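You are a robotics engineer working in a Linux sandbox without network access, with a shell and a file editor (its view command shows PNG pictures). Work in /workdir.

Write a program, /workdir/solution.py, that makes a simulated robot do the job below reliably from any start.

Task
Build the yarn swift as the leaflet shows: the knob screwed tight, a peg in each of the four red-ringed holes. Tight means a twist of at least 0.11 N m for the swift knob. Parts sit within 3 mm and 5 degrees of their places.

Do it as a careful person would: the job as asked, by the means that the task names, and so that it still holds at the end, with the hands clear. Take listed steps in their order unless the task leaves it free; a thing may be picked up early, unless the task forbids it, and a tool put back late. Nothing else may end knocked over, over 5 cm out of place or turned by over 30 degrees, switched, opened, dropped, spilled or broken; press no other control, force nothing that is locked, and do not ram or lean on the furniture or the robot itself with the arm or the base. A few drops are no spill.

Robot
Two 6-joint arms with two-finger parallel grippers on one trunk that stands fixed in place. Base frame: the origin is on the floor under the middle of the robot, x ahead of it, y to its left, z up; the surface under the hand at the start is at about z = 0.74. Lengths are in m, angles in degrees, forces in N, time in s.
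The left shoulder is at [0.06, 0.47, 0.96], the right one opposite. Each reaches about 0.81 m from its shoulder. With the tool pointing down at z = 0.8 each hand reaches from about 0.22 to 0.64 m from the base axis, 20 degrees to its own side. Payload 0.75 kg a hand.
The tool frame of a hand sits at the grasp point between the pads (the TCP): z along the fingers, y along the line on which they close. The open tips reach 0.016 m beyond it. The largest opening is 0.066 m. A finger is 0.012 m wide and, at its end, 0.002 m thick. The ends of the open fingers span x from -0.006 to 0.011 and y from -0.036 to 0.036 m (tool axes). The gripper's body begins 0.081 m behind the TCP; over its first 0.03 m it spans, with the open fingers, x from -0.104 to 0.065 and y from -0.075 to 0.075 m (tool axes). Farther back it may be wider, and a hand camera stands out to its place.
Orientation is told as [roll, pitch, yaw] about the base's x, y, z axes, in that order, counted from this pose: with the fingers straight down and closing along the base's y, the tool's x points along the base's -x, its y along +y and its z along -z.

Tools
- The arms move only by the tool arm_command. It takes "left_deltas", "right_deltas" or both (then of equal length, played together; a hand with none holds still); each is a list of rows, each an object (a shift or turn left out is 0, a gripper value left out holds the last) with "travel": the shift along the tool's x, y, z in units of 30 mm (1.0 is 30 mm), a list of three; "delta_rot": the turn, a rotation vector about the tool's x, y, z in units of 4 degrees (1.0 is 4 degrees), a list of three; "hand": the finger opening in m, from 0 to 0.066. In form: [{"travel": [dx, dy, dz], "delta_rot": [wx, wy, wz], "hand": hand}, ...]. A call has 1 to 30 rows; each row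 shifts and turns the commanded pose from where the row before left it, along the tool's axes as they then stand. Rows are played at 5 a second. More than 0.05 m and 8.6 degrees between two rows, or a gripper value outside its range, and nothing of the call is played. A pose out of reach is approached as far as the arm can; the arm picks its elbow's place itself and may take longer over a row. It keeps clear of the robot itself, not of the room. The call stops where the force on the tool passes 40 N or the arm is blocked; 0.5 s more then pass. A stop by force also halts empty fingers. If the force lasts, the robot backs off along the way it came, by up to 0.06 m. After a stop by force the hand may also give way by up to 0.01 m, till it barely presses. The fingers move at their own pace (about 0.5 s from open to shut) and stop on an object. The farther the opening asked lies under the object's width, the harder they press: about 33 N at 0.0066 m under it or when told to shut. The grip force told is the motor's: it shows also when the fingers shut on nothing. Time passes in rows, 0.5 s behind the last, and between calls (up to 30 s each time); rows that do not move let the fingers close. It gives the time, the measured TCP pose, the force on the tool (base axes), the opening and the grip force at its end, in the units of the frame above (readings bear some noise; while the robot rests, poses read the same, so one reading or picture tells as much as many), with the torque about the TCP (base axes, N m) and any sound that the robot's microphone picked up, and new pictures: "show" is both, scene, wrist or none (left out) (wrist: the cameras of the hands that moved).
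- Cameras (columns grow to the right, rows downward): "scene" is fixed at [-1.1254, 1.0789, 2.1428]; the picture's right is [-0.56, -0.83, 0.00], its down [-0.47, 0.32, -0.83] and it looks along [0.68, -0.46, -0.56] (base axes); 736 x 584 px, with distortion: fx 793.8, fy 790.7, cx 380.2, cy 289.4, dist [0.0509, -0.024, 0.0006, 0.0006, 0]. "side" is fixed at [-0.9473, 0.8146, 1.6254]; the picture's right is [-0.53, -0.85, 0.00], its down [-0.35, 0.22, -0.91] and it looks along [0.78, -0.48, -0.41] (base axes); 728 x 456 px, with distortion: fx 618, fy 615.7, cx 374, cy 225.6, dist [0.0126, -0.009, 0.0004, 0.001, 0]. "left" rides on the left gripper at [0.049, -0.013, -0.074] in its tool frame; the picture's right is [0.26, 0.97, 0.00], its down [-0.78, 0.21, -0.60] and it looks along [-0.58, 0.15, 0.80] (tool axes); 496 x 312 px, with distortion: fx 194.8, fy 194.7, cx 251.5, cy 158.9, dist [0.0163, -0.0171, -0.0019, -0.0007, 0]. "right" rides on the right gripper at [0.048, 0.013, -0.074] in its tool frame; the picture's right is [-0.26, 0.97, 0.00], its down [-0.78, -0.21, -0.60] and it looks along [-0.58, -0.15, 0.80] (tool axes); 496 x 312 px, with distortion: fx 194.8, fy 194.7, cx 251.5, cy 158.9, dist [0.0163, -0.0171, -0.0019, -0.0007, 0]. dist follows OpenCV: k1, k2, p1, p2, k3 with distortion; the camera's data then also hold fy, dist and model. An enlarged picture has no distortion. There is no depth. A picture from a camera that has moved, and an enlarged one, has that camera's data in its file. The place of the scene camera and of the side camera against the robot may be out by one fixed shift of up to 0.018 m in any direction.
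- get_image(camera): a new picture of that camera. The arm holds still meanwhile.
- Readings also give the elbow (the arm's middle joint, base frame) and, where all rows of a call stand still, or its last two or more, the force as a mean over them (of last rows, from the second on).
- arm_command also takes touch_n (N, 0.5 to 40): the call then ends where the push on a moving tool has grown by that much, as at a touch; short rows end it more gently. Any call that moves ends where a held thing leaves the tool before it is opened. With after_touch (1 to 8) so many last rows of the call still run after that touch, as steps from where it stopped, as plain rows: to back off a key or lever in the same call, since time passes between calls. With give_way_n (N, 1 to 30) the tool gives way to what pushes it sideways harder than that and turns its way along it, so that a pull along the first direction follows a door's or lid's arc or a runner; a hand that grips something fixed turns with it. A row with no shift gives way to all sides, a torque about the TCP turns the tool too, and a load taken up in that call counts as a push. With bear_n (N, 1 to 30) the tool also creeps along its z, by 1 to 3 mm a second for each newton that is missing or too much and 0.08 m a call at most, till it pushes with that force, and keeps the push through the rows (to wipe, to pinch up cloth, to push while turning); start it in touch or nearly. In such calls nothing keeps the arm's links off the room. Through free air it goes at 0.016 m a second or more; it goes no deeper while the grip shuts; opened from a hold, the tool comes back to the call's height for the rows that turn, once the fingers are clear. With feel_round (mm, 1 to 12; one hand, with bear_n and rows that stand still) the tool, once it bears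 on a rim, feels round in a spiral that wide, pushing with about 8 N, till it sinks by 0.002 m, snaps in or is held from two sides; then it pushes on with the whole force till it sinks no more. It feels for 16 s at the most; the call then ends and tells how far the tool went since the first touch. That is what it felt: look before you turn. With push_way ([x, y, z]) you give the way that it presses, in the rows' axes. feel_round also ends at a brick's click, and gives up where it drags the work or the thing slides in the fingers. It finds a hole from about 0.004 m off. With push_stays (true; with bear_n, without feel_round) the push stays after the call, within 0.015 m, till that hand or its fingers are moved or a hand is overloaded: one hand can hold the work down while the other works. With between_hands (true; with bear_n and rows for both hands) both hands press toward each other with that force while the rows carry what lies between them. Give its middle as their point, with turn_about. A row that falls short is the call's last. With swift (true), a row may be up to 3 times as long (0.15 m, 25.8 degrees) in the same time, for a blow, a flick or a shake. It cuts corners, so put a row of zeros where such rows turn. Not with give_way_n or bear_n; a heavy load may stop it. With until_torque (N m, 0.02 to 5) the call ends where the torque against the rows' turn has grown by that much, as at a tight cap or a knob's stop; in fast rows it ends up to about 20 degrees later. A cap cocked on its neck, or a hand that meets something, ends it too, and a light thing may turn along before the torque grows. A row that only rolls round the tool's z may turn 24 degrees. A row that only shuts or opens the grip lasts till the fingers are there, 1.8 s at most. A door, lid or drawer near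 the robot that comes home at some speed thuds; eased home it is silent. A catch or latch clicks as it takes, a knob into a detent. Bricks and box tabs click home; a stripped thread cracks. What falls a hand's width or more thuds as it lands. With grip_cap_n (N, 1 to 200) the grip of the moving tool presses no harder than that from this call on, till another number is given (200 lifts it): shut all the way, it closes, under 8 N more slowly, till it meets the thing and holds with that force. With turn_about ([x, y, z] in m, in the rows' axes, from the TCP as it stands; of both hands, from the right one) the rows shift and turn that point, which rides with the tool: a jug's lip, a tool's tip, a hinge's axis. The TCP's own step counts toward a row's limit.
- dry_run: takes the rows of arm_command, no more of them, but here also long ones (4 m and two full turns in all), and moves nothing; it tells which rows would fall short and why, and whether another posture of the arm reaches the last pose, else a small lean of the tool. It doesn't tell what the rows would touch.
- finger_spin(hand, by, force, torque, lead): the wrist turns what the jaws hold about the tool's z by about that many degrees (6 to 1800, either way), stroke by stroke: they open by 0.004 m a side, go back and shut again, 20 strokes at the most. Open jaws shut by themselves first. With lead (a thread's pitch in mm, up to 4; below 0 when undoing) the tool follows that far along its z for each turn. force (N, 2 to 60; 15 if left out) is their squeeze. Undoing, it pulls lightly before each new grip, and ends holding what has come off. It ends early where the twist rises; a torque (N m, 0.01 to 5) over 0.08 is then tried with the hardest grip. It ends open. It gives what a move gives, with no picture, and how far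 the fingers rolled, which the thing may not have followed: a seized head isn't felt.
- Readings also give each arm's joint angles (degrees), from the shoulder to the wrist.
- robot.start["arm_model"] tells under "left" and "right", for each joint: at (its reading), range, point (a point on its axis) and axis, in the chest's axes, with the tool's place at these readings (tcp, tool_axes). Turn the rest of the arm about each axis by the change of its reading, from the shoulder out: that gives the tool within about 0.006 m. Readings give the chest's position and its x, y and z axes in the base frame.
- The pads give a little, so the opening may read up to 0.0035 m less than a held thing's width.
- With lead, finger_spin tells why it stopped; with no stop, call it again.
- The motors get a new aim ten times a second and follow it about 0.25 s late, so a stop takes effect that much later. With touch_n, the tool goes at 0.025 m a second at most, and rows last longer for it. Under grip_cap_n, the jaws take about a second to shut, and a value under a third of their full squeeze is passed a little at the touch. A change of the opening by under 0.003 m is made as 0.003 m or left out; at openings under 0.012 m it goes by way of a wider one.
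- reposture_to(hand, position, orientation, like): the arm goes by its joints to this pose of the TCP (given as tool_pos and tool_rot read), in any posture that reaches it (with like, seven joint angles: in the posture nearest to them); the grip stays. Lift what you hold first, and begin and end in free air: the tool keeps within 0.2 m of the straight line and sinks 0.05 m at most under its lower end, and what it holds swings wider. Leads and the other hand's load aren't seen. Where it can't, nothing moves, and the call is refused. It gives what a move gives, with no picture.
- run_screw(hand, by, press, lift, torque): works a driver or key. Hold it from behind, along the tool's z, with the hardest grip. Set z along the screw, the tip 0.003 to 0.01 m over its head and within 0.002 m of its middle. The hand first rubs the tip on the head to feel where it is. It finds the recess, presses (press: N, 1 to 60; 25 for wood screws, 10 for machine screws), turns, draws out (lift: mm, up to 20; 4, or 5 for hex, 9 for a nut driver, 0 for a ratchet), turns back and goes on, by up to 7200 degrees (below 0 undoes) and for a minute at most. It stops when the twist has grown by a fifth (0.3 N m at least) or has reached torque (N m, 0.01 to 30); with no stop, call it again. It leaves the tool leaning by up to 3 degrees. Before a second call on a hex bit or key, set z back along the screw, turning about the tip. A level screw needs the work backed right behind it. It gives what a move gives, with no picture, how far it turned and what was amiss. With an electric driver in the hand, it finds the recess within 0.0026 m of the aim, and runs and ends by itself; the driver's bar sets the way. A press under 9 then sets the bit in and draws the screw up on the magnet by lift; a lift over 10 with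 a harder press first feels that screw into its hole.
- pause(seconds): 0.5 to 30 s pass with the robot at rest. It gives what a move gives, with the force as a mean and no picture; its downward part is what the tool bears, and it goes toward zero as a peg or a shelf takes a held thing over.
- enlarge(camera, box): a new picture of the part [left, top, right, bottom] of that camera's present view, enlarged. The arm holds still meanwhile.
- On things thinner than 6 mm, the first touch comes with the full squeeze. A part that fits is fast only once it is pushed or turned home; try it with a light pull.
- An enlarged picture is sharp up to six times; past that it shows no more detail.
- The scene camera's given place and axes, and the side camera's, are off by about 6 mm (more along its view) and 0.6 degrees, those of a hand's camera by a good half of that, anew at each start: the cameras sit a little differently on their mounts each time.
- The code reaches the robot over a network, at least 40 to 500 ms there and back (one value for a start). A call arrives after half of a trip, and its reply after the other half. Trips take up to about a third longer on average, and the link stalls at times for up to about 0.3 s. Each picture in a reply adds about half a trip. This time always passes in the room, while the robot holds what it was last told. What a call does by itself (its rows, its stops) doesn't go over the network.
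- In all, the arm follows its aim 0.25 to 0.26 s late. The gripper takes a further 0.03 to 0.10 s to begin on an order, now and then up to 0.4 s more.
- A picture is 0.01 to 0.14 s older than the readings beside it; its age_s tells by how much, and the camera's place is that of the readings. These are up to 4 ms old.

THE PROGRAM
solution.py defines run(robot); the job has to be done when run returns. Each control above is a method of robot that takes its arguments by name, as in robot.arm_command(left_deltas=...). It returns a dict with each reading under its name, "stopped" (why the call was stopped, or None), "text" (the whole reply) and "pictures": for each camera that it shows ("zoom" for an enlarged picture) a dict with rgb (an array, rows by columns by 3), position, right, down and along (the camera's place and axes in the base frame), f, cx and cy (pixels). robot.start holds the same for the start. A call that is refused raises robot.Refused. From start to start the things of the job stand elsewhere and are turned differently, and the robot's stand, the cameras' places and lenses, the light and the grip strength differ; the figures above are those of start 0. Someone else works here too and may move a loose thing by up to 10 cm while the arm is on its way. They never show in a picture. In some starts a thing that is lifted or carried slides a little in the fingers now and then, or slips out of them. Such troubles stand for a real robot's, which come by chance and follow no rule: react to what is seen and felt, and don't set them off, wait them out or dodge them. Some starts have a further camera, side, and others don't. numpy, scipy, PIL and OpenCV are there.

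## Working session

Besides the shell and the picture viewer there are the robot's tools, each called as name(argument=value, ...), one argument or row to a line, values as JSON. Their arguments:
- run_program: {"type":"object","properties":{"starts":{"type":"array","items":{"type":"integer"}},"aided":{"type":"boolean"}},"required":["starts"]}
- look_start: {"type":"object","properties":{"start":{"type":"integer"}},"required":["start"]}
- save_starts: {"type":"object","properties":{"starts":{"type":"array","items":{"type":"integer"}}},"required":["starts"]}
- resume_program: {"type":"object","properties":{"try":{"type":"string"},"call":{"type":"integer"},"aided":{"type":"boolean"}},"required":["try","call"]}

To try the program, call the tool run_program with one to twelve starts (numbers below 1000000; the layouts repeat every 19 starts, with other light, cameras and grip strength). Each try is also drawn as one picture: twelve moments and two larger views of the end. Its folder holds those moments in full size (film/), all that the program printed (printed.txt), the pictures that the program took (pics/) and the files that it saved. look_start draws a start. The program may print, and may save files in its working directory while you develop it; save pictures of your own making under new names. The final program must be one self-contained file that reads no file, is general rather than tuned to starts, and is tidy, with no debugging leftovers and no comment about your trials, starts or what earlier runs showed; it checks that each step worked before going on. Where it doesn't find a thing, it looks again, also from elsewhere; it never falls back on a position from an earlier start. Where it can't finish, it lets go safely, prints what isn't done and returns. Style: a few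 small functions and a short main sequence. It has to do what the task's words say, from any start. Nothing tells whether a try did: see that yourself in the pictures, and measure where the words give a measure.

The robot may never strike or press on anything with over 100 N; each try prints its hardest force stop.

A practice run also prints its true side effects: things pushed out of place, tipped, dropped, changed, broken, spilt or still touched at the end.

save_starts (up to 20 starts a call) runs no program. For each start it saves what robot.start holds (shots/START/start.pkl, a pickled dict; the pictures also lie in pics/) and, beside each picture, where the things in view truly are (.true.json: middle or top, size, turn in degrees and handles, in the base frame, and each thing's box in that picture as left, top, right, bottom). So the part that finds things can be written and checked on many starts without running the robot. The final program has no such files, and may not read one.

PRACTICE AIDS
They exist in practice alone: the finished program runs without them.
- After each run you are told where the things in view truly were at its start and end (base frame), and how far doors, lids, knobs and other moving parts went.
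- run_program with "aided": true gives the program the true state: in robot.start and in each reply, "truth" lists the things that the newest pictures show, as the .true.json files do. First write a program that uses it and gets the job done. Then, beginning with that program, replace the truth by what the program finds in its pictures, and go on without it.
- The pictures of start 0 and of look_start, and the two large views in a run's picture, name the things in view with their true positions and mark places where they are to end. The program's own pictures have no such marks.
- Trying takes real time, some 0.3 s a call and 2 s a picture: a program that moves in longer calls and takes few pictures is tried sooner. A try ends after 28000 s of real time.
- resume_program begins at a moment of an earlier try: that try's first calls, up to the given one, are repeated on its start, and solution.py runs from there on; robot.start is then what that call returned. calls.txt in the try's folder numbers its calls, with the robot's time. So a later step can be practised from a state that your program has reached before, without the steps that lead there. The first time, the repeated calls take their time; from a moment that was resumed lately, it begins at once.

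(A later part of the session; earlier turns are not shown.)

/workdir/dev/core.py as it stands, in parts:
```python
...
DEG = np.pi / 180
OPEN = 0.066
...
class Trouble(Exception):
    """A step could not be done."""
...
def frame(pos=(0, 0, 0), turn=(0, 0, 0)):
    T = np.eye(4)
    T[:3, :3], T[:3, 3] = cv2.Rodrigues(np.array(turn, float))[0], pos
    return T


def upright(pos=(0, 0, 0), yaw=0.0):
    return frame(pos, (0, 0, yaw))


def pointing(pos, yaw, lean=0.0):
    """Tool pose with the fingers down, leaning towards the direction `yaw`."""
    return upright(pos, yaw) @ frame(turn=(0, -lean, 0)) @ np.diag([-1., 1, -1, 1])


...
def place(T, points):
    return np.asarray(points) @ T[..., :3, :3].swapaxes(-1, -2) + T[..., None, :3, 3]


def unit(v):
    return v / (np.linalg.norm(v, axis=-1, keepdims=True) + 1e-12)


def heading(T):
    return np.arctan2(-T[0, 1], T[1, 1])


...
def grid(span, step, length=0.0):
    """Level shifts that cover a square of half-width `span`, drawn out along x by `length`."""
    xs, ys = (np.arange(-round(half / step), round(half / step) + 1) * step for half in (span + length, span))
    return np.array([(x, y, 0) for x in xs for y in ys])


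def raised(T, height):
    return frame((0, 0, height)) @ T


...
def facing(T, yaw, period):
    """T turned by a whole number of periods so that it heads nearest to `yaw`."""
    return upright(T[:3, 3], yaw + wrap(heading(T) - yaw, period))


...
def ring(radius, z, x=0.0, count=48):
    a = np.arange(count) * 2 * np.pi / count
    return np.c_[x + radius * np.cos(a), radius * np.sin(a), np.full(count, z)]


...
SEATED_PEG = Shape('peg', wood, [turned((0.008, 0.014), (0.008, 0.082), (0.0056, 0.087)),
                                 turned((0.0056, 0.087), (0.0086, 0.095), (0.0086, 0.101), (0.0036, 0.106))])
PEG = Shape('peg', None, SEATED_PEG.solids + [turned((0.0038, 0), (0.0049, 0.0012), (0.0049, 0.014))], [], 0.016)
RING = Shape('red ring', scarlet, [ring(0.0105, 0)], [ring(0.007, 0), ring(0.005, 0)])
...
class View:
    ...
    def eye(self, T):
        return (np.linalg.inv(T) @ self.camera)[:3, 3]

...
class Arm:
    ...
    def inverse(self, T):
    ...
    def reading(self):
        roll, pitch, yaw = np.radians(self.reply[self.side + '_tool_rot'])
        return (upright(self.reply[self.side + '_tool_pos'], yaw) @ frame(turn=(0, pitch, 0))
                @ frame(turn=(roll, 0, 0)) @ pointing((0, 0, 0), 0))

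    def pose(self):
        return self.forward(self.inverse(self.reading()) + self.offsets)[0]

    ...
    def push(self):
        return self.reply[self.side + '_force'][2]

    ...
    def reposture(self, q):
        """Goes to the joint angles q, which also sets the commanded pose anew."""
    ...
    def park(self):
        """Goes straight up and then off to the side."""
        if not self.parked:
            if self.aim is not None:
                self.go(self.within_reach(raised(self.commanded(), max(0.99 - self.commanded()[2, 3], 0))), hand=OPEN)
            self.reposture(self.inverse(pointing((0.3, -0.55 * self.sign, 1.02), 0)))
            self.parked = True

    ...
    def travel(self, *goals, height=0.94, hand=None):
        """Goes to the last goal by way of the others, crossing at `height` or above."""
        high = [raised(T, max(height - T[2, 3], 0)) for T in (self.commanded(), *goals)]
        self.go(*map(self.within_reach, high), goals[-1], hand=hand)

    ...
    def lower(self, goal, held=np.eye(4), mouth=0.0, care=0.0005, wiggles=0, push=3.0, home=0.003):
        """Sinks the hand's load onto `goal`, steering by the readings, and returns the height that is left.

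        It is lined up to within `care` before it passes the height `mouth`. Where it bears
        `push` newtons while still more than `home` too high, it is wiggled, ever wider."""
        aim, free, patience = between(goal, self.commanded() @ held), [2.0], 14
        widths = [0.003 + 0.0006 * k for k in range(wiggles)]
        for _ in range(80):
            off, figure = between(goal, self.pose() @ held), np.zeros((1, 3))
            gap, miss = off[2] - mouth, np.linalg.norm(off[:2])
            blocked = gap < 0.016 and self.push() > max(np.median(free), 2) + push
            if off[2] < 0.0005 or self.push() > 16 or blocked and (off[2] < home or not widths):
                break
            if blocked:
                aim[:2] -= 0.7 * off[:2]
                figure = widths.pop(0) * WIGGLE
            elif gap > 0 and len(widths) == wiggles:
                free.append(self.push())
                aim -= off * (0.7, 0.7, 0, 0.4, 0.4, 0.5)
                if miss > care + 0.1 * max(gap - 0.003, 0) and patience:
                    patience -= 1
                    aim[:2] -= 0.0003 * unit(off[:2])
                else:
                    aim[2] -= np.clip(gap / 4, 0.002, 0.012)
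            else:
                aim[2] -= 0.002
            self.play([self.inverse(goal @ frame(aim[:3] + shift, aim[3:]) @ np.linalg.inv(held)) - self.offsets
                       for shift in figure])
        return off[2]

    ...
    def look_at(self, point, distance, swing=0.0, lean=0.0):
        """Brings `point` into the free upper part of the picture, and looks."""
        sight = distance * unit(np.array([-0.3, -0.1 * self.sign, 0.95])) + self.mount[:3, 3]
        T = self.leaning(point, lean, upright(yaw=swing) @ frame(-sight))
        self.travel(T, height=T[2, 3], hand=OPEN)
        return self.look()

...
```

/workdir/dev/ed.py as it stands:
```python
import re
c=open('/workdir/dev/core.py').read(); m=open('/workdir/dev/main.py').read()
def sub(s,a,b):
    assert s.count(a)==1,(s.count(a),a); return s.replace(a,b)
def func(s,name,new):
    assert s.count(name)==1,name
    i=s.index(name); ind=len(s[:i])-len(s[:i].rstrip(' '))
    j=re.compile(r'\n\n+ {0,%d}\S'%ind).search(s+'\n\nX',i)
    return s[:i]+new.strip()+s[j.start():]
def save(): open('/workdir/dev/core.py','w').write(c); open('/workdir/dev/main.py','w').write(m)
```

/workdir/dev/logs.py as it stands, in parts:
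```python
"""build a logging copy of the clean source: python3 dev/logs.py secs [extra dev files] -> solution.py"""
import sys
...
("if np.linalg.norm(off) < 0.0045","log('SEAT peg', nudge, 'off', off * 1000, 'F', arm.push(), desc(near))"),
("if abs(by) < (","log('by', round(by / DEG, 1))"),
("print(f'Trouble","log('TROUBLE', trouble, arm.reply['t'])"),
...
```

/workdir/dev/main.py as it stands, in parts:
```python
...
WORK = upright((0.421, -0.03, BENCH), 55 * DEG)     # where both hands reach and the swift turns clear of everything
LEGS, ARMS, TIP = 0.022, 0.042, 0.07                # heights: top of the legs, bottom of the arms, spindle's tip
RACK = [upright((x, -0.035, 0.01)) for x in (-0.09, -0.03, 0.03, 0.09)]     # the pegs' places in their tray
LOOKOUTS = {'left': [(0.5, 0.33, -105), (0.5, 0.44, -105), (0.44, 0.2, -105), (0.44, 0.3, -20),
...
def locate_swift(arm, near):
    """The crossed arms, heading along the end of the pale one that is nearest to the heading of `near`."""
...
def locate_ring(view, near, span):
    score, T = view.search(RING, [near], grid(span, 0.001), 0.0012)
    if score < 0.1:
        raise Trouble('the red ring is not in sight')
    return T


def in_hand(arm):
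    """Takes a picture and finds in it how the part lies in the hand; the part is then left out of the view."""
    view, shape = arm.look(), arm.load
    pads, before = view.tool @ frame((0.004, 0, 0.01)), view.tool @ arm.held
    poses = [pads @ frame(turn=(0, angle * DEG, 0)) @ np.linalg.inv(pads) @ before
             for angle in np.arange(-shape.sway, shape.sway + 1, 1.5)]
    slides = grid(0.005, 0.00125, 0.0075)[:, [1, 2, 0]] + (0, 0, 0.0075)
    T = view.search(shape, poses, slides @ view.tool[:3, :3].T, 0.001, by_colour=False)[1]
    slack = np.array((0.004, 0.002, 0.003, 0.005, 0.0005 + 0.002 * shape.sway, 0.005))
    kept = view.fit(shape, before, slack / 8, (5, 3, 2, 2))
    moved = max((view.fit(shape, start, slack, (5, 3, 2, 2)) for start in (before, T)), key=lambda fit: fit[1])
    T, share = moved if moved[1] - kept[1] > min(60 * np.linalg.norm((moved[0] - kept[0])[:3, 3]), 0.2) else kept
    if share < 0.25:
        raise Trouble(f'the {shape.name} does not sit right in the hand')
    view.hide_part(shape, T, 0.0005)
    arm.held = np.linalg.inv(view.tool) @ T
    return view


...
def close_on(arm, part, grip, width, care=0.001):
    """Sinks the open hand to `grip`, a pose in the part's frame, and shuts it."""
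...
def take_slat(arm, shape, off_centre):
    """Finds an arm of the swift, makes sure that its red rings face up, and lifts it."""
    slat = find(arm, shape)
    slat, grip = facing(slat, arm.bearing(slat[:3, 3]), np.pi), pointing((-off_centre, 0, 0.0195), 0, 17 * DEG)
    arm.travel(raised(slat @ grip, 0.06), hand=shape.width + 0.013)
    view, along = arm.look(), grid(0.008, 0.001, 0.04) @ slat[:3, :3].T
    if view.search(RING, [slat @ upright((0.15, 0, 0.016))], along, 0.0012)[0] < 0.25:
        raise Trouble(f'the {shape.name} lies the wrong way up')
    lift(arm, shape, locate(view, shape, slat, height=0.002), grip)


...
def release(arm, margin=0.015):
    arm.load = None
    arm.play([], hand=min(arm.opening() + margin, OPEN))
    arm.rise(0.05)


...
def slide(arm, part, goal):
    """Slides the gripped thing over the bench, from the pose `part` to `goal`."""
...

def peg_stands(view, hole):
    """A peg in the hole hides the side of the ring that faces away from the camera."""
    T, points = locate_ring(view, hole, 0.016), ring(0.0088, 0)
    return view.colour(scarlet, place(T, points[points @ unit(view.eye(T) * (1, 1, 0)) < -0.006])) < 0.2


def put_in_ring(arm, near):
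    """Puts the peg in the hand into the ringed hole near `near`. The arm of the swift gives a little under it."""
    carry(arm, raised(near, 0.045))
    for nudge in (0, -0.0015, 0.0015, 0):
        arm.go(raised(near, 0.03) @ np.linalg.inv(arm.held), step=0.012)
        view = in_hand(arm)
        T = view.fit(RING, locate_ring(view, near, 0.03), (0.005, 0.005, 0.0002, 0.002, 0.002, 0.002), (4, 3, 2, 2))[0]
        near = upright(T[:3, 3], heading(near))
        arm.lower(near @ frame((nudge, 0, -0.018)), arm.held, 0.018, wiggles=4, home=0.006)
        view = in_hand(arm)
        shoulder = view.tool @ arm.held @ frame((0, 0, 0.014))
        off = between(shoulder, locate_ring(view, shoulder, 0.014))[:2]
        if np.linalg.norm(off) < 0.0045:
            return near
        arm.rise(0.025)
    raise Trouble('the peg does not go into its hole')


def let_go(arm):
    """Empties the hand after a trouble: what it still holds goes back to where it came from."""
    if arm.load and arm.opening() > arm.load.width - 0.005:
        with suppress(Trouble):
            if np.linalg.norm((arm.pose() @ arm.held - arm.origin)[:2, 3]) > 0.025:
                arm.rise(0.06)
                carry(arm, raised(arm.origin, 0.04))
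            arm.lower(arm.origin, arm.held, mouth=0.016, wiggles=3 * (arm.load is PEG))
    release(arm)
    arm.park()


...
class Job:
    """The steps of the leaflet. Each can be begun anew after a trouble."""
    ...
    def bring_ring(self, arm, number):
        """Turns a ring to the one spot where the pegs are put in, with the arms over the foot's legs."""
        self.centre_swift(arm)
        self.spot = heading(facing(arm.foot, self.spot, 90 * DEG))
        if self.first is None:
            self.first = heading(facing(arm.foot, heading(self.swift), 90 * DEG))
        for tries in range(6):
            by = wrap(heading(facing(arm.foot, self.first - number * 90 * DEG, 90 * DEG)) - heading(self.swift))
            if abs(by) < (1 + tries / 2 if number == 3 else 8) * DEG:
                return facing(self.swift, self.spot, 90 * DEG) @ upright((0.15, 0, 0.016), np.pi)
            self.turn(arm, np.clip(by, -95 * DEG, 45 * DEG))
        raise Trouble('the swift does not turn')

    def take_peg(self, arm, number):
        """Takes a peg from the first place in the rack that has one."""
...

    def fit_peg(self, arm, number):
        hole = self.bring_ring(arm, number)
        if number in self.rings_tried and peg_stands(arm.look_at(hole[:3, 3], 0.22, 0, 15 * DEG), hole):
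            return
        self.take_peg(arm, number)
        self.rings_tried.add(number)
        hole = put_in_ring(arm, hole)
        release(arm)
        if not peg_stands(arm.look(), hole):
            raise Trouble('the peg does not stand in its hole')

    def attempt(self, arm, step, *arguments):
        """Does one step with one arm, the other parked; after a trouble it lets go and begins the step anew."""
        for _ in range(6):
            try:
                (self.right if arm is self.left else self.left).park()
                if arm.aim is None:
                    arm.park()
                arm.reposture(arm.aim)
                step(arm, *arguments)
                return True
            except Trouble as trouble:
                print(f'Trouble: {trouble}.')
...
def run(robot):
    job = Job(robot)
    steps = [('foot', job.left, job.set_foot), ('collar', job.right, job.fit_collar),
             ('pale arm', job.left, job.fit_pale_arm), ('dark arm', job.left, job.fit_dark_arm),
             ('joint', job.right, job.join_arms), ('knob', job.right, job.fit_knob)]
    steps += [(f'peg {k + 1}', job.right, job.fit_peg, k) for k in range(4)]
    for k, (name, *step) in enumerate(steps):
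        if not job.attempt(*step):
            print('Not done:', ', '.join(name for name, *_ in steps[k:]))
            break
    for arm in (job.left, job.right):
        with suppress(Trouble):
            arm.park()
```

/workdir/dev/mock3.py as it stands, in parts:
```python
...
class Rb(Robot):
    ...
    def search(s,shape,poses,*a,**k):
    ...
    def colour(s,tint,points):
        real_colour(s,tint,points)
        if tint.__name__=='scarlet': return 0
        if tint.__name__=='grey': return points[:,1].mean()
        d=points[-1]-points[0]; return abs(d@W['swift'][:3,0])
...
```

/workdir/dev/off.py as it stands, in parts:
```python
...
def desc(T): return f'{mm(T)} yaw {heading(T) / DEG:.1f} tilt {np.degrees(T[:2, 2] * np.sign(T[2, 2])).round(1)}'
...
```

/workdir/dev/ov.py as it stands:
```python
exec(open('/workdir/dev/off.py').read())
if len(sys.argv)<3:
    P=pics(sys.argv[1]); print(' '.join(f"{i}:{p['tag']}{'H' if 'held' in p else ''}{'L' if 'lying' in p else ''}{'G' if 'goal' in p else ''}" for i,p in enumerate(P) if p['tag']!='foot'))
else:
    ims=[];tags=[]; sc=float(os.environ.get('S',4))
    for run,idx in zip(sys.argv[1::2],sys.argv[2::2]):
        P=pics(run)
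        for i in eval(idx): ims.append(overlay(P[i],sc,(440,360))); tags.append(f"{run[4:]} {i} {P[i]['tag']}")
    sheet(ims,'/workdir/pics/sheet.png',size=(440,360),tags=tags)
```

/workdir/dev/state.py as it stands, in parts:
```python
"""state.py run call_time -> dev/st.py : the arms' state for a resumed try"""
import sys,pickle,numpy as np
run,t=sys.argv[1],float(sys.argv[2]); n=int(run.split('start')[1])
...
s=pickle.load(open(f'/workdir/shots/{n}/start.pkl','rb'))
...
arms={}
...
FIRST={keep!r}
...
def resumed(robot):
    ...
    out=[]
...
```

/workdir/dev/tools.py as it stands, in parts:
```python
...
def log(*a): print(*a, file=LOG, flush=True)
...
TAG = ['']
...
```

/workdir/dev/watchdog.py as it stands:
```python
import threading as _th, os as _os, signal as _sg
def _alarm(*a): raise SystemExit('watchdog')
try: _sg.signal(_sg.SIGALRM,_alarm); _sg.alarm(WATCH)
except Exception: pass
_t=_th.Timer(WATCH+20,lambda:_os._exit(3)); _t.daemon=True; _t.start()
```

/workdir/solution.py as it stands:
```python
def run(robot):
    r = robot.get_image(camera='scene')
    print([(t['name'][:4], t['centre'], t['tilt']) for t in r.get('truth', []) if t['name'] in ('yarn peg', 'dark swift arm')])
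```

resume_program(
  try="034_start77",
  call=755,
  aided=true,
)

```text
start 77: the program ran to its end; ended at 1251 s after 1 calls; force stops 0; side effects: swift peg3 is still touched; picture: runs/038_start77/film.png
truly, at the start (base frame, m): swift foot middle [0.507, 0.117, 0.775], turned -79.0 degrees; bearing collar middle [0.531, -0.304, 0.756], turned -66.0 degrees; pale swift arm middle [0.551, 0.409, 0.754], turned 6.0 degrees; dark swift arm middle [0.545, 0.475, 0.754], turned 6.0 degrees; yarn peg middle [0.392, -0.366, 0.803], turned -86.0 degrees; yarn peg middle [0.452, -0.361, 0.803], turned -86.0 degrees; yarn peg middle [0.511, -0.357, 0.803], turned -86.0 degrees; yarn peg middle [0.571, -0.353, 0.803], turned -86.0 degrees; swift knob middle [0.529, -0.174, 0.751], turned 52.0 degrees; peg tray middle [0.479, -0.324, 0.752], turned -86.0 degrees
truly, at the end (base frame, m): swift foot middle [0.418, -0.032, 0.775], turned -92.0 degrees; bearing collar middle [0.419, -0.032, 0.772], turned 145.0 degrees; pale swift arm middle [0.418, -0.031, 0.791], turned -4.0 degrees; dark swift arm middle [0.418, -0.031, 0.791], turned -92.0 degrees; yarn peg middle [0.409, -0.181, 0.838], turned -55.0 degrees; yarn peg middle [0.565, -0.041, 0.847], turned 29.0 degrees; yarn peg middle [0.422, 0.119, 0.837], turned 121.0 degrees; yarn peg middle [0.269, -0.022, 0.84], turned -179.0 degrees; swift knob middle [0.418, -0.032, 0.811], turned 13.0 degrees; pink napkin middle [0.405, 0.781, 0.76], its own corners [[0.402, 0.769, 0.74], [0.391, 0.727, 0.741], [0.465, 0.724, 0.741], [0.428, 0.856, 0.741]], 20% lying open; long tray middle [0.548, 0.442, 0.745], turned -84.0 degrees; peg tray middle [0.483, -0.324, 0.752], turned -86.0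 degrees; yellow napkin middle [0.595, 0.738, 0.754], its own corners [[0.655, 0.829, 0.752], [0.606, 0.774, 0.741], [0.524, 0.628, 0.742], [0.568, 0.803, 0.741]], 29% lying open
[('dark', [0.418, -0.031, 0.791], 4), ('yarn', [0.409, -0.181, 0.838], 4), ('yarn', [0.565, -0.041, 0.847], 4), ('yarn', [0.422, 0.119, 0.837], 4), ('yarn', [0.269, -0.022, 0.84], 0)]
```

resume_program(
  try="034_start77",
  call=757,
  aided=true,
)

```text
start 77: the program ran to its end; ended at 1253 s after 1 calls; force stops 0; side effects: swift peg3 is still touched; picture: runs/039_start77/film.png
truly, at the start (base frame, m): swift foot middle [0.507, 0.117, 0.775], turned -79.0 degrees; bearing collar middle [0.531, -0.304, 0.756], turned -66.0 degrees; pale swift arm middle [0.551, 0.409, 0.754], turned 6.0 degrees; dark swift arm middle [0.545, 0.475, 0.754], turned 6.0 degrees; yarn peg middle [0.392, -0.366, 0.803], turned -86.0 degrees; yarn peg middle [0.452, -0.361, 0.803], turned -86.0 degrees; yarn peg middle [0.511, -0.357, 0.803], turned -86.0 degrees; yarn peg middle [0.571, -0.353, 0.803], turned -86.0 degrees; swift knob middle [0.529, -0.174, 0.751], turned 52.0 degrees; peg tray middle [0.479, -0.324, 0.752], turned -86.0 degrees
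truly, at the end (base frame, m): swift foot middle [0.418, -0.032, 0.775], turned -92.0 degrees; bearing collar middle [0.419, -0.032, 0.772], turned 145.0 degrees; pale swift arm middle [0.419, -0.031, 0.79], turned -4.0 degrees; dark swift arm middle [0.419, -0.031, 0.79], turned -93.0 degrees; yarn peg middle [0.411, -0.181, 0.837], turned -58.0 degrees; yarn peg middle [0.568, -0.041, 0.839], turned 30.0 degrees; yarn peg middle [0.412, 0.118, 0.844], turned 120.0 degrees; yarn peg middle [0.269, -0.022, 0.835], turned -179.0 degrees; swift knob middle [0.418, -0.032, 0.811], turned 13.0 degrees; pink napkin middle [0.405, 0.781, 0.76], its own corners [[0.402, 0.769, 0.74], [0.391, 0.727, 0.741], [0.465, 0.724, 0.741], [0.428, 0.856, 0.741]], 20% lying open; long tray middle [0.548, 0.442, 0.745], turned -84.0 degrees; peg tray middle [0.483, -0.324, 0.752], turned -86.0 degrees; yellow napkin middle [0.595, 0.738, 0.754], its own corners [[0.655, 0.829, 0.752], [0.606, 0.774, 0.741], [0.524, 0.628, 0.742], [0.568, 0.803, 0.741]], 29% lying open
[('dark', [0.419, -0.031, 0.79], 1), ('yarn', [0.411, -0.181, 0.837], 1), ('yarn', [0.568, -0.041, 0.839], 1), ('yarn', [0.412, 0.118, 0.844], 16), ('yarn', [0.269, -0.022, 0.835], 0)]
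```

```bash
cd /workdir; awk '/== peg 4/,/END/' runs/034_start77/log.txt | grep -E " 12(4[89]|5[0-7])\.[0-9] at" | sed 's/  */ /g' | cut -c1-170
```

```text
 r 1 1248.3 at [269.4 -22.7 851. ] yaw -0.5 tilt [-14.8 -0.4] lag [-2.8 -4.3 -3.9] [ 0. 0.1 -1. -0.4 0.1 0.3] F [-1.5, -2.1, 2.6] open 0.0145 
 r 1 1249.4 at [269.3 -21.9 850.9] yaw -0.4 tilt [-14.8 -0.6] lag [-2.9 -3.5 -2. ] [-0. 0.3 -0.8 -0.5 0.1 0.4] F [-0.6, -1.1, 3.3] open 0.0145 
 r 1 1250.6 at [268.7 -21. 849.8] yaw -0.4 tilt [-14.9 -0.8] lag [-3.4 -2.6 -1.1] [-0.1 0.4 -0.8 -0.5 0.1 0.3] F [-1.2, -0.2, 4.1] open 0.0145 
 r 1 1251.8 at [269.3 -21.2 846. ] yaw -0.4 tilt [-14.8 -0.7] lag [-2.9 -2.8 -2.9] [-0. 0.1 -0.8 -0.5 0.2 0.4] F [0.0, 1.1, 2.3] open 0.0145 
 r 1 1252.9 at [269.1 -21.2 844.5] yaw -0.4 tilt [-14.8 -0.7] lag [-3.1 -2.8 -2.4] [-0. 0.2 -0.8 -0.6 0.2 0.4] F [-0.6, 0.6, 1.8] open 0.0145 
 r 1 1254.1 at [269. -21.1 843.1] yaw -0.3 tilt [-14.8 -0.7] lag [-3.2 -2.7 -1.8] [-0. 0.3 -0.7 -0.6 0.1 0.6] F [-0.7, 1.4, 2.6] open 0.0145 
 r 1 1255.3 at [268.8 -21.4 841. ] yaw -0.3 tilt [-14.8 -0.7] lag [-3.4 -3. -1.9] [-0.1 0.3 -0.9 -0.6 0.2 0.5] F [-1.2, 1.2, 1.9] open 0.0145 
 r 1 1256.5 at [268.6 -21.1 839.6] yaw -0.2 tilt [-14.8 -0.8] lag [-3.5 -2.7 -1.4] [-0.1 0.4 -0.9 -0.6 0.2 0.6] F [-1.0, 0.2, 3.2] open 0.0145 
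 r 0 1257.7 at [270.9 -22.5 839.2] yaw -0.5 tilt [-14.8 -0.7] lag [-1.3 -4.1 -1.8] [ 0.2 0.4 -0.9 -0.6 0.2 0.6] F [0.0, -0.4, 2.6] open 0.0295 
```

```bash
cd /workdir
python3 - <<'E'
exec(open('/workdir/dev/ed.py').read())
c=sub(c,"            if off[2] < 0.0005 or self.push() > 16 or blocked and (off[2] < home or not widths):\n","            if off[2] < (home if blocked else 0.0005) or self.push() > 16 or blocked and not widths:\n")
m=sub(m,"RACK = [","HOLE = upright((0.15, 0, 0.016), np.pi)             # a ringed hole in the swift's frame, heading inwards\nRACK = [")
m=func(m,"def peg_stands(",'''
def put_in_ring_PLACEHOLDER(): pass
''')
m=m.replace("def put_in_ring_PLACEHOLDER(): pass\n\n\n","")
m=sub(m,"def in_hand(arm):",'''def peg_tilt(arm, hole):
    """How the peg in a ringed hole leans, as a level vector; None if the hole or the far side of its ring shows."""
    view = arm.look_at(hole[:3, 3] + (0, 0, 0.04), 0.22, 0, 15 * DEG)
    T, points = locate_ring(view, hole, 0.016), ring(0.0088, 0)
    far_side = points[points @ unit(view.eye(T) * (1, 1, 0)) < -0.006]
    if view.colour(scarlet, place(T, far_side)) < 0.5 and view.colour(black, place(T, grid(0.003, 0.001))) < 2:
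        poses = [T @ frame(turn=tilt) @ frame((0, 0, -0.014)) for tilt in grid(0.36, 0.04)]
        return view.search(SEATED_PEG, poses, grid(0.0015, 0.0015), 0.0015, by_colour=False)[1][:3, 2] * (1, 1, 0)


def peg_stands(arm, hole):
    tilt = peg_tilt(arm, hole)
    return tilt is not None and np.linalg.norm(tilt) < 0.13


def in_hand(arm):''')
m=sub(m,"wiggles=4, home=0.006)\n        view = in_hand(arm)","wiggles=4, home=-0.003)\n        view = in_hand(arm)")
m=sub(m,"        if np.linalg.norm(off) < 0.0045:\n","        if np.linalg.norm(off) < 0.0045 and shoulder[2, 3] < near[2, 3]:\n")
m=sub(m,"def let_go(arm):",'''def set_upright(arm, hole, tilt):
    """Grips a peg that is wedged askew and moves it upright, so that it drops home."""
    askew, grip = frame(0.046 * tilt) @ hole, pointing((0, 0, 0.046), 0, 15 * DEG)
    arm.travel(raised(askew @ grip, 0.085), hand=OPEN)
    close_on(arm, askew, grip, PEG.width)
    slide(arm, askew, raised(hole, -0.003))
    release(arm)


def let_go(arm):''')
m=sub(m,"(1 + tries / 2 if number == 3 else 8) * DEG:\n                return facing(self.swift, self.spot, 90 * DEG) @ upright((0.15, 0, 0.016), np.pi)","(1 + tries / 2 if len(self.rings_tried) > 2 else 8) * DEG:\n                return facing(self.swift, self.spot, 90 * DEG) @ HOLE")
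m=func(m,"def fit_peg(",'''
def fit_peg(self, arm, number):
        hole = self.bring_ring(arm, number)
        tilt = peg_tilt(arm, hole) if number in self.rings_tried else None
        if tilt is None:
            self.take_peg(arm, number)
            self.rings_tried.add(number)
            hole = put_in_ring(arm, hole)
            release(arm)
        else:
            set_upright(arm, hole, tilt)
        if not peg_stands(arm, hole):
            raise Trouble('the peg does not stand in its hole')

    def check_pegs(self, arm):
        """Putting one peg in can jolt another askew, so all are looked at once more."""
        for number in range(4):
            self.swift = locate_swift(arm, self.swift)
            direction = self.spot + heading(self.swift) - self.first + number * 90 * DEG
            if not peg_stands(arm, facing(self.swift, direction, 90 * DEG) @ HOLE):
                self.fit_peg(arm, number)
''')
m=sub(m,"for k in range(4)]\n    for k, (name","for k in range(4)] + [('last look', job.right, job.check_pegs)]\n    for k, (name")
m=sub(m,"view.search(RING, [slat @ upright((0.15, 0, 0.016))]","view.search(RING, [slat @ HOLE]")
save()
E
grep -n "peg_stands\|peg_tilt" dev/*.py | grep -v "_v[0-9]"; cat dev/mock3.py | head -80
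```

```text
dev/main.py:127:def peg_tilt(arm, hole):
dev/main.py:137:def peg_stands(arm, hole):
dev/main.py:138:    tilt = peg_tilt(arm, hole)
dev/main.py:522:        tilt = peg_tilt(arm, hole) if number in self.rings_tried else None
dev/main.py:530:        if not peg_stands(arm, hole):
dev/main.py:538:            if not peg_stands(arm, facing(self.swift, direction, 90 * DEG) @ HOLE):
"""Runs solution.py against the kinematic stand-in; vision is stubbed by a tiny world model."""
import sys; sys.path.insert(0,'/workdir/dev')
from mock import *
os.makedirs('/tmp/mock',exist_ok=True); os.chdir('/tmp/mock')
def up(*names):
    f=sys._getframe(1)
    while f:
        if f.f_code.co_name in names: return f
        f=f.f_back
class Rb(Robot):
    strokes=0
    def reply(s,**k): return dict(Robot.reply(s,**k),stopped=None,text='',left_force=[0,0,0],right_force=[0,0,0],t=s.n,right_wrist_torque=[0,0,0.3])
    def arm_command(s,**k):
        r=Robot.arm_command(s,**k)
        for h in s.K:
            if s.r[h+'_opening']==0:
                f=up('close_on'); r[h+'_opening']=s.r[h+'_opening']=(f.f_locals['width'] if f else 0.032)-0.0015
        if 'until_torque' in k:
            s.strokes+=1
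            if s.strokes>2: r['stopped']='torque'
        return r
    def get_image(s,camera):
        p=dict(s.start['pictures'][camera]); P0,Ra=pose(s.start,camera); P1,Rb_=s.P[camera]; D=Rb_@Ra.T
        p['position']=P1+D@(np.array(p['position'])-P0)
        for k in('right','down','along'): p[k]=D@np.array(p[k])
        return s.reply(pictures={camera:p})
for st in sys.argv[1:]:
    g={}; exec(compile(open('/workdir/solution.py').read(),'solution.py','exec'),g); rb=Rb(int(st)); t=time.time()
    names={'foot':'swift foot','collar':'bearing collar','pale arm':'pale swift arm','dark arm':'dark swift arm','knob':'swift knob','peg tray':'peg tray'}
    W={}
    for k,n in names.items():
        th=[x for x in rb.start['truth'] if x['name']==n]
        if th: th=th[0]; W[k]=g['upright']((*th['centre'][:2],th['foot_top_z'][0]),np.radians(th['yaw']+(90 if k=='peg tray' else 0)))
    W.setdefault('collar',g['upright']((0.5,-0.15,0.74))); W.setdefault('knob',g['upright']((0.4,-0.2,0.74)))
    real_search,real_fit,done=g['View'].search,g['View'].fit,set()
    def search(s,shape,poses,*a,**k):
        key=(shape.name,sys._getframe(1).f_code.co_name,sys._getframe(1).f_lineno)
        if key not in done:
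            done.add(key); t0=time.time(); real_search(s,shape,poses,*a,**k)
            if time.time()-t0>1: print('slow',key,round(time.time()-t0,1))
        who=key[1]
        if who=='sight_foot': return 1.0,W['foot']
        if who=='locate_foot':
            W['foot']=g['facing'](g['WORK']@g['upright'](yaw=np.radians(float(os.environ.get('YAW',0)))*('swift' in W)),g['heading'](poses[len(poses)//2]),np.pi/2); return 1.0,W['foot']
        if who in('find','find_tray'): return 1.0,W[shape.name]
        if who=='locate_swift': return 1.0,W.setdefault('swift',poses[0])
        return 1.0,poses[len(poses)//2]
    def fit(s,shape,T,*a,**k):
        key=('fit',shape.name,sys._getframe(1).f_lineno)
        if key not in done: done.add(key); real_fit(s,shape,T,*a,**k)
        if shape.name=='foot' and sys._getframe(2).f_code.co_name=='locate_foot' and abs(g['wrap'](g['heading'](T)-g['heading'](W['foot']),np.pi/2))>0.05: return T,0.3
        return T,1.0
    real_colour=g['View'].colour
    def colour(s,tint,points):
        real_colour(s,tint,points)
        if tint.__name__=='scarlet': return 0
        if tint.__name__=='grey': return points[:,1].mean()
        d=points[-1]-points[0]; return abs(d@W['swift'][:3,0])
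    real_turn=g['turn_swift']
    def turn_swift(arm,swift,by,*a,**k):
        real_turn(arm,swift,by,*a,**k); W['swift']=W['swift']@g['upright'](yaw=by)
    g['View'].search,g['View'].fit,g['View'].colour,g['turn_swift']=search,fit,colour,turn_swift
    real_put=g['put_on_spindle']; g['put_on_spindle']=lambda *a,**k: real_put(*a,**dict(k,sits=(-1,1)))
    g['run'](rb); print(st,'ok',rb.n,'calls',round(time.time()-t,1),'s')
```

save_starts(
  starts=[77,80,82,87],
)

```text
shots/77: start.pkl, pics/000_scene.true.json, pics/000_right.true.json, pics/000_left.true.json, pics/000_side.true.json
shots/80: start.pkl, pics/000_scene.true.json, pics/000_right.true.json, pics/000_left.true.json, pics/000_side.true.json
shots/82: start.pkl, pics/000_scene.true.json, pics/000_right.true.json, pics/000_left.true.json, pics/000_side.true.json
shots/87: start.pkl, pics/000_scene.true.json, pics/000_right.true.json, pics/000_left.true.json, pics/000_side.true.json
```

```bash
cd /workdir && python3 - <<'E'
exec(open('/workdir/dev/ed.py').read())
m=sub(m,"""        for number in range(4):
            self.swift = locate_swift(arm, self.swift)
""","""        self.swift = locate_swift(arm, self.swift)
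        for number in range(4):
""")
m=sub(m,"""        return view.search(SEATED_PEG, poses, grid(0.0015, 0.0015), 0.0015, by_colour=False)[1][:3, 2] * (1, 1, 0)
""","""        T = view.search(SEATED_PEG, poses, grid(0.0015, 0.0015), 0.0015, by_colour=False)[1]
        return T[:3, 2] * (1, 1, 0)
""")
save()
s=open('dev/logs.py').read()
s=s.replace('''("if abs(by) < (",''','''("if view.colour(scarlet, place(T, far_side))","log('hole', round(view.colour(scarlet, place(T, far_side)), 2), round(view.colour(black, place(T, grid(0.003, 0.001))), 2))"),
("return T[:3, 2] * (1, 1, 0)","log('TILT', T[:2, 2]); PICS[-1]['held'] = (PEG.name, T, T)"),
("if abs(by) < (",''')
open('dev/logs.py','w').write(s)
E
cat > dev/x11.py <<'E'

def resumed_job(robot):
    job = Job.__new__(Job); job.left, job.right = resumed(robot); arm = job.right
    job.left.parked, job.knob_on, job.spot, arm.foot = True, True, -140 * DEG, WORK
    arm.aim = arm.inverse(arm.reading()); arm.reposture(arm.aim)
    job.swift = locate_swift(arm, upright(WORK[:3, 3] + (0, 0, ARMS)))
    job.spot = heading(facing(arm.foot, job.spot, 90 * DEG))
    return job, arm
def run(robot):
    TAG[0] = 'check'; job, arm = resumed_job(robot)
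    job.first, job.rings_tried = heading(facing(arm.foot, heading(job.swift), 90 * DEG)) + 270 * DEG, {0, 1, 2, 3}
    print(job.attempt(arm, job.check_pegs)); arm.park()
E
python3 dev/logs.py 3000 && timeout 500 python3 dev/mock3.py 0 17 | grep -v slow; python3 dev/state.py 034_start77 1266 && python3 dev/logs.py 3000 st x11; wc -l dev/core.py dev/main.py
```

```text
0 ok 719 calls 21.2 s
17 ok 718 calls 21.9 s
  528 dev/core.py
  571 dev/main.py
 1099 total
```

resume_program(
  try="034_start77",
  call=767,
)

```text
start 77: the program ran to its end; ended at 1967 s after 418 calls; force stops 0; side effects: none; picture: runs/041_start77/film.png
truly, at the start (base frame, m): swift foot middle [0.507, 0.117, 0.775], turned -79.0 degrees; bearing collar middle [0.531, -0.304, 0.756], turned -66.0 degrees; pale swift arm middle [0.551, 0.409, 0.754], turned 6.0 degrees; dark swift arm middle [0.545, 0.475, 0.754], turned 6.0 degrees; yarn peg middle [0.392, -0.366, 0.803], turned -86.0 degrees; yarn peg middle [0.452, -0.361, 0.803], turned -86.0 degrees; yarn peg middle [0.511, -0.357, 0.803], turned -86.0 degrees; yarn peg middle [0.571, -0.353, 0.803], turned -86.0 degrees; swift knob middle [0.529, -0.174, 0.751], turned 52.0 degrees; peg tray middle [0.479, -0.324, 0.752], turned -86.0 degrees
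truly, at the end (base frame, m): swift foot middle [0.423, -0.031, 0.775], turned -92.0 degrees; bearing collar middle [0.423, -0.031, 0.772], turned 107.0 degrees; pale swift arm middle [0.423, -0.031, 0.79], turned -87.0 degrees; dark swift arm middle [0.423, -0.031, 0.79], turned -178.0 degrees; yarn peg middle [0.274, -0.038, 0.837], turned -148.0 degrees; yarn peg middle [0.431, -0.181, 0.837], turned -54.0 degrees; yarn peg middle [0.573, -0.025, 0.837], turned 35.0 degrees; yarn peg middle [0.416, 0.119, 0.837], turned 103.0 degrees; swift knob middle [0.423, -0.031, 0.811], turned 13.0 degrees; pink napkin middle [0.405, 0.781, 0.76], its own corners [[0.402, 0.769, 0.74], [0.391, 0.727, 0.741], [0.465, 0.724, 0.741], [0.428, 0.856, 0.741]], 20% lying open; long tray middle [0.548, 0.442, 0.745], turned -84.0 degrees; peg tray middle [0.483, -0.324, 0.752], turned -86.0 degrees; yellow napkin middle [0.595, 0.738, 0.754], its own corners [[0.655, 0.829, 0.752], [0.606, 0.774, 0.741], [0.524, 0.628, 0.742], [0.568, 0.803, 0.741]], 29% lying open
Trouble: the fingers have missed.
Trouble: the peg does not stand in its hole.
Trouble: the fingers have missed.
Trouble: the peg does not stand in its hole.
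Trouble: the fingers have missed.
Trouble: the fingers have missed.
False
```

```bash
cd /workdir; R=$(ls runs | tail -1); grep -vE "^(   )" runs/$R/log.txt | sed 's/  */ /g' | cut -c1-120; python3 dev/ov.py $R; S=4 python3 dev/ov.py $R "[i for i,p in enumerate(P) if 'held' in p][:6]"
```

```text
lying swift 0.54 [419.6 -29.3 781.9] yaw 87.4 tilt [0.1 0.2]
foot at 0.59 0.6 [419.6 -29.2 740. ] yaw 178.7 tilt [0. 0.] [0. 0.1 0. ]
lying swift 0.52 [419.6 -29.3 781.9] yaw -2.6 tilt [0.1 0.2]
foot at 0.59 0.61 [419.6 -29.2 740. ] yaw -1.3 tilt [0. 0.] [0. 0.1 0. ]
ring 0.52 [ 410.8 -181.1 797.9] yaw 87.4 tilt [0. 0.]
hole 0.0 0.74
TILT [-0.32 -0.22]
lying swift 0.5 [419.6 -29.4 781.9] yaw -2.6 tilt [0.1 0.2]
foot at 0.61 0.61 [419.6 -29.4 740. ] yaw -1.4 tilt [0. 0.] [0. 0. 0.]
by -88.8
lying swift 0.36 [419.7 -29. 781.9] yaw -1.8 tilt [0.1 0.1]
foot at 0.6 0.61 [419.7 -28.8 740. ] yaw 88.5 tilt [0. 0.] [0. 0.2 0. ]
by 0.3
ring 0.52 [268.8 -22.4 797.9] yaw -1.8 tilt [0. 0.]
hole 0.0 1.24
TILT [-0.24 -0.34]
TROUBLE the fingers have missed 1366.6
lying swift 0.37 [420.9 -33.2 782. ] yaw -84.0 tilt [0.1 0. ]
foot at 0.23 0.67 [420.6 -29.6 740. ] yaw -91.3 tilt [0. 0.] [-0.3 3.6 0. ]
ring 0.55 [269.7 -42. 798. ] yaw 6.0 tilt [0. 0.]
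hole 0.0 1.34
TILT [-0.27 -0.38]
lying swift 0.37 [418.2 -29.6 781.9] yaw 4.5 tilt [-0. -0.]
foot at 0.42 0.58 [420.3 -29.4 740. ] yaw 88.9 tilt [ 0. -0.] [2.1 0.2 0. ]
by -5.7
lying swift 0.48 [420.9 -29.5 781.9] yaw -3.3 tilt [0.1 0.1]
foot at 0.64 0.71 [420.8 -29. 740. ] yaw 88.5 tilt [0. 0.] [-0.1 0.5 0. ]
by 1.8
lying swift 0.52 [420.7 -29.9 781.9] yaw -91.6 tilt [-0. -0.]
foot at 0.59 0.59 [420.6 -29.6 740. ] yaw -91.4 tilt [0. 0.] [-0.1 0.3 0. ]
by 0.2
ring 0.54 [269.7 -25.7 797.9] yaw -1.6 tilt [0. 0.]
hole 0.0 1.24
TILT [0. 0.]
ring 0.55 [269.7 -26.7 797.9] yaw -1.6 tilt [0. 0.]
hole 0.0 1.11
TILT [-0.2 -0.34]
TROUBLE the peg does not stand in its hole 1513.2
lying swift 0.51 [420.4 -29.5 781.9] yaw -90.7 tilt [ 0. -0.]
foot at 0.53 0.49 [420.7 -29.6 740. ] yaw -91.3 tilt [-0. -0.] [ 0.3 -0.1 0. ]
ring 0.56 [269.4 -27.5 797.9] yaw -0.7 tilt [0. 0.]
hole 0.0 1.42
TILT [-0.24 -0.35]
lying swift 0.52 [420.6 -29.5 781.9] yaw -90.8 tilt [ 0. -0.]
foot at 0.62 0.58 [420.9 -29.4 740. ] yaw -91.4 tilt [-0. 0.] [0.3 0.1 0. ]
by -0.6
ring 0.55 [269.6 -27.5 797.9] yaw -0.8 tilt [0. 0.]
hole 0.0 1.19
TILT [-0.24 -0.35]
TROUBLE the fingers have missed 1572.2
lying swift 0.41 [422.1 -33. 781.9] yaw -82.8 tilt [0. 0.]
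foot at 0.07 0.65 [421.9 -29.1 740. ] yaw -91.1 tilt [-0. 0.] [-0.2 3.9 0. ]
ring 0.56 [272.3 -44.9 797.9] yaw 7.2 tilt [0. 0.]
hole 0.0 1.3
TILT [-0.26 -0.38]
lying swift 0.38 [420.3 -29.4 781.9] yaw 5.9 tilt [0. 0.]
foot at 0.15 0.57 [421.9 -29.2 740. ] yaw 88.9 tilt [0. 0.] [1.6 0.2 0. ]
by -6.9
lying swift 0.48 [422.5 -29.2 781.9] yaw -3.6 tilt [0.1 0. ]
foot at 0.61 0.63 [422.2 -28.9 740. ] yaw 88.8 tilt [0. 0.] [-0.3 0.3 0. ]
by 2.4
lying swift 0.52 [421.9 -29.5 782. ] yaw -92.0 tilt [ 0. -0.1]
foot at 0.56 0.56 [421.9 -29.1 740. ] yaw -91.3 tilt [0. 0.] [0. 0.4 0. ]
by 0.7
ring 0.56 [271. -24.3 798. ] yaw -2.0 tilt [0. 0.]
hole 0.0 1.29
TILT [-0.21 -0.34]
ring 0.53 [271. -20.3 798. ] yaw -2.0 tilt [0. 0.]
hole 0.0 1.03
TILT [-0.24 -0.34]
TROUBLE the peg does not stand in its hole 1720.9
lying swift 0.44 [422.3 -30.1 782. ] yaw -3.3 tilt [0.1 0. ]
foot at 0.59 0.65 [422.2 -29.6 740. ] yaw 88.8 tilt [0. 0.] [-0.1 0.5 0. ]
ring 0.53 [271.5 -20.5 798. ] yaw -3.3 tilt [0. 0.]
hole 0.0 1.29
TILT [-0.21 -0.34]
lying swift 0.46 [422.4 -30.1 782. ] yaw -93.2 tilt [0.1 0. ]
foot at 0.58 0.61 [422.5 -29.9 740. ] yaw -91.0 tilt [0. 0.] [0.1 0.2 0. ]
by 2.2
lying swift 0.54 [422.3 -30.3 781.9] yaw -91.4 tilt [ 0. -0.]
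foot at 0.53 0.55 [422.3 -30.1 740. ] yaw -91.1 tilt [0. 0.] [0. 0.2 0. ]
by 0.3
ring 0.55 [271.3 -26.6 797.9] yaw -1.4 tilt [0. 0.]
hole 0.0 1.29
TILT [-0.2 -0.34]
TROUBLE the fingers have missed 1819.2
lying swift 0.43 [424.4 -28.4 781.9] yaw -84.3 tilt [0.1 0.1]
foot at 0.11 0.55 [424. -28.7 740. ] yaw -91.2 tilt [0. 0.] [-0.4 -0.3 0. ]
ring 0.53 [274.2 -42.4 797.9] yaw 5.7 tilt [0. 0.]
hole 0.0 1.01
TILT [-0.23 -0.37]
lying swift 0.42 [424.1 -30.6 781.9] yaw -83.9 tilt [0.1 0. ]
foot at 0.32 0.62 [424.2 -28.8 740. ] yaw -91.3 tilt [-0. -0.] [0.1 1.8 0. ]
by -7.3
lying swift 0.49 [424.4 -29. 781.9] yaw -3.5 tilt [0.1 0. ]
foot at 0.61 0.66 [424.2 -28.7 740. ] yaw 88.6 tilt [0. 0.] [-0.2 0.3 0. ]
by 2.1
lying swift 0.5 [424.6 -29.4 781.9] yaw -92.2 tilt [-0. -0.]
foot at 0.57 0.6 [424.6 -29. 740. ] yaw -91.4 tilt [0. 0.] [0. 0.4 0. ]
by 0.8
ring 0.53 [273.7 -23.6 797.9] yaw -2.2 tilt [0. 0.]
hole 0.0 1.06
TILT [-0.25 -0.34]
TROUBLE the fingers have missed 1957.6
END 869
0:checkL 1:checkL 2:checkHL 3:checkL 4:checkL 5:checkHL 6:checkL 7:checkHL 8:checkL 9:checkL 10:checkL 11:checkHL 12:checkHL 13:checkL 14:checkHL 15:checkL 16:checkHL 17:checkL 18:checkHL 19:checkL 20:checkL 21:checkL 22:checkHL 23:checkHL 24:checkL 25:checkHL 26:checkL 27:checkL 28:checkHL 29:checkL 30:checkHL 31:checkL 32:checkL 33:checkL 34:checkHL
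```

View /workdir/pics/sheet.png

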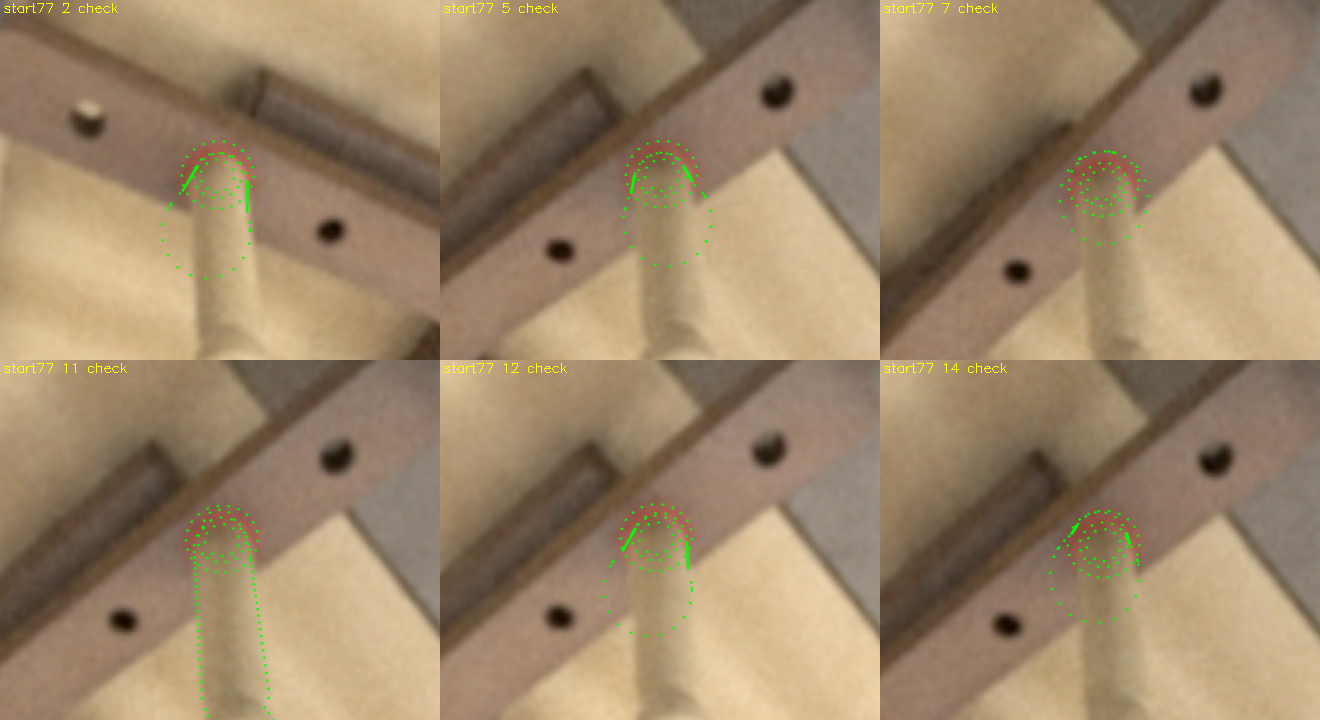

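```bash
cd /workdir && cat > dev/x12.py <<'E'
def run(robot):
    TAG[0] = 'check'; job, arm = resumed_job(robot)
    for k in range(4):
        hole = job.swift @ upright(yaw=k * 90 * DEG) @ HOLE
        for lean in (25, 35):
            view = arm.look_at(hole[:3, 3] + (0, 0, 0.05), 0.22, 0, lean * DEG); locate_ring(view, hole, 0.016); log(desc(arm.pose()))
    arm.park()
E
python3 dev/logs.py 3000 st x11 x12
```

```text
(no output)
```

resume_program(
  try="034_start77",
  call=767,
)

```text
start 77: the program ran to its end; ended at 1298 s after 21 calls; force stops 0; side effects: none; picture: runs/042_start77/film.png
truly, at the start (base frame, m): swift foot middle [0.507, 0.117, 0.775], turned -79.0 degrees; bearing collar middle [0.531, -0.304, 0.756], turned -66.0 degrees; pale swift arm middle [0.551, 0.409, 0.754], turned 6.0 degrees; dark swift arm middle [0.545, 0.475, 0.754], turned 6.0 degrees; yarn peg middle [0.392, -0.366, 0.803], turned -86.0 degrees; yarn peg middle [0.452, -0.361, 0.803], turned -86.0 degrees; yarn peg middle [0.511, -0.357, 0.803], turned -86.0 degrees; yarn peg middle [0.571, -0.353, 0.803], turned -86.0 degrees; swift knob middle [0.529, -0.174, 0.751], turned 52.0 degrees; peg tray middle [0.479, -0.324, 0.752], turned -86.0 degrees
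truly, at the end (base frame, m): swift foot middle [0.418, -0.032, 0.775], turned -92.0 degrees; bearing collar middle [0.419, -0.032, 0.772], turned 145.0 degrees; pale swift arm middle [0.419, -0.031, 0.79], turned -4.0 degrees; dark swift arm middle [0.419, -0.031, 0.79], turned -93.0 degrees; yarn peg middle [0.411, -0.181, 0.837], turned -58.0 degrees; yarn peg middle [0.568, -0.041, 0.837], turned 29.0 degrees; yarn peg middle [0.418, 0.118, 0.843], turned 121.0 degrees; yarn peg middle [0.269, -0.021, 0.837], turned -175.0 degrees; swift knob middle [0.418, -0.032, 0.811], turned 13.0 degrees; pink napkin middle [0.405, 0.781, 0.76], its own corners [[0.402, 0.769, 0.74], [0.391, 0.727, 0.741], [0.465, 0.724, 0.741], [0.428, 0.856, 0.741]], 20% lying open; long tray middle [0.548, 0.442, 0.745], turned -84.0 degrees; peg tray middle [0.483, -0.324, 0.752], turned -86.0 degrees; yellow napkin middle [0.595, 0.738, 0.754], its own corners [[0.655, 0.829, 0.752], [0.606, 0.774, 0.741], [0.524, 0.628, 0.742], [0.568, 0.803, 0.741]], 29% lying open
```

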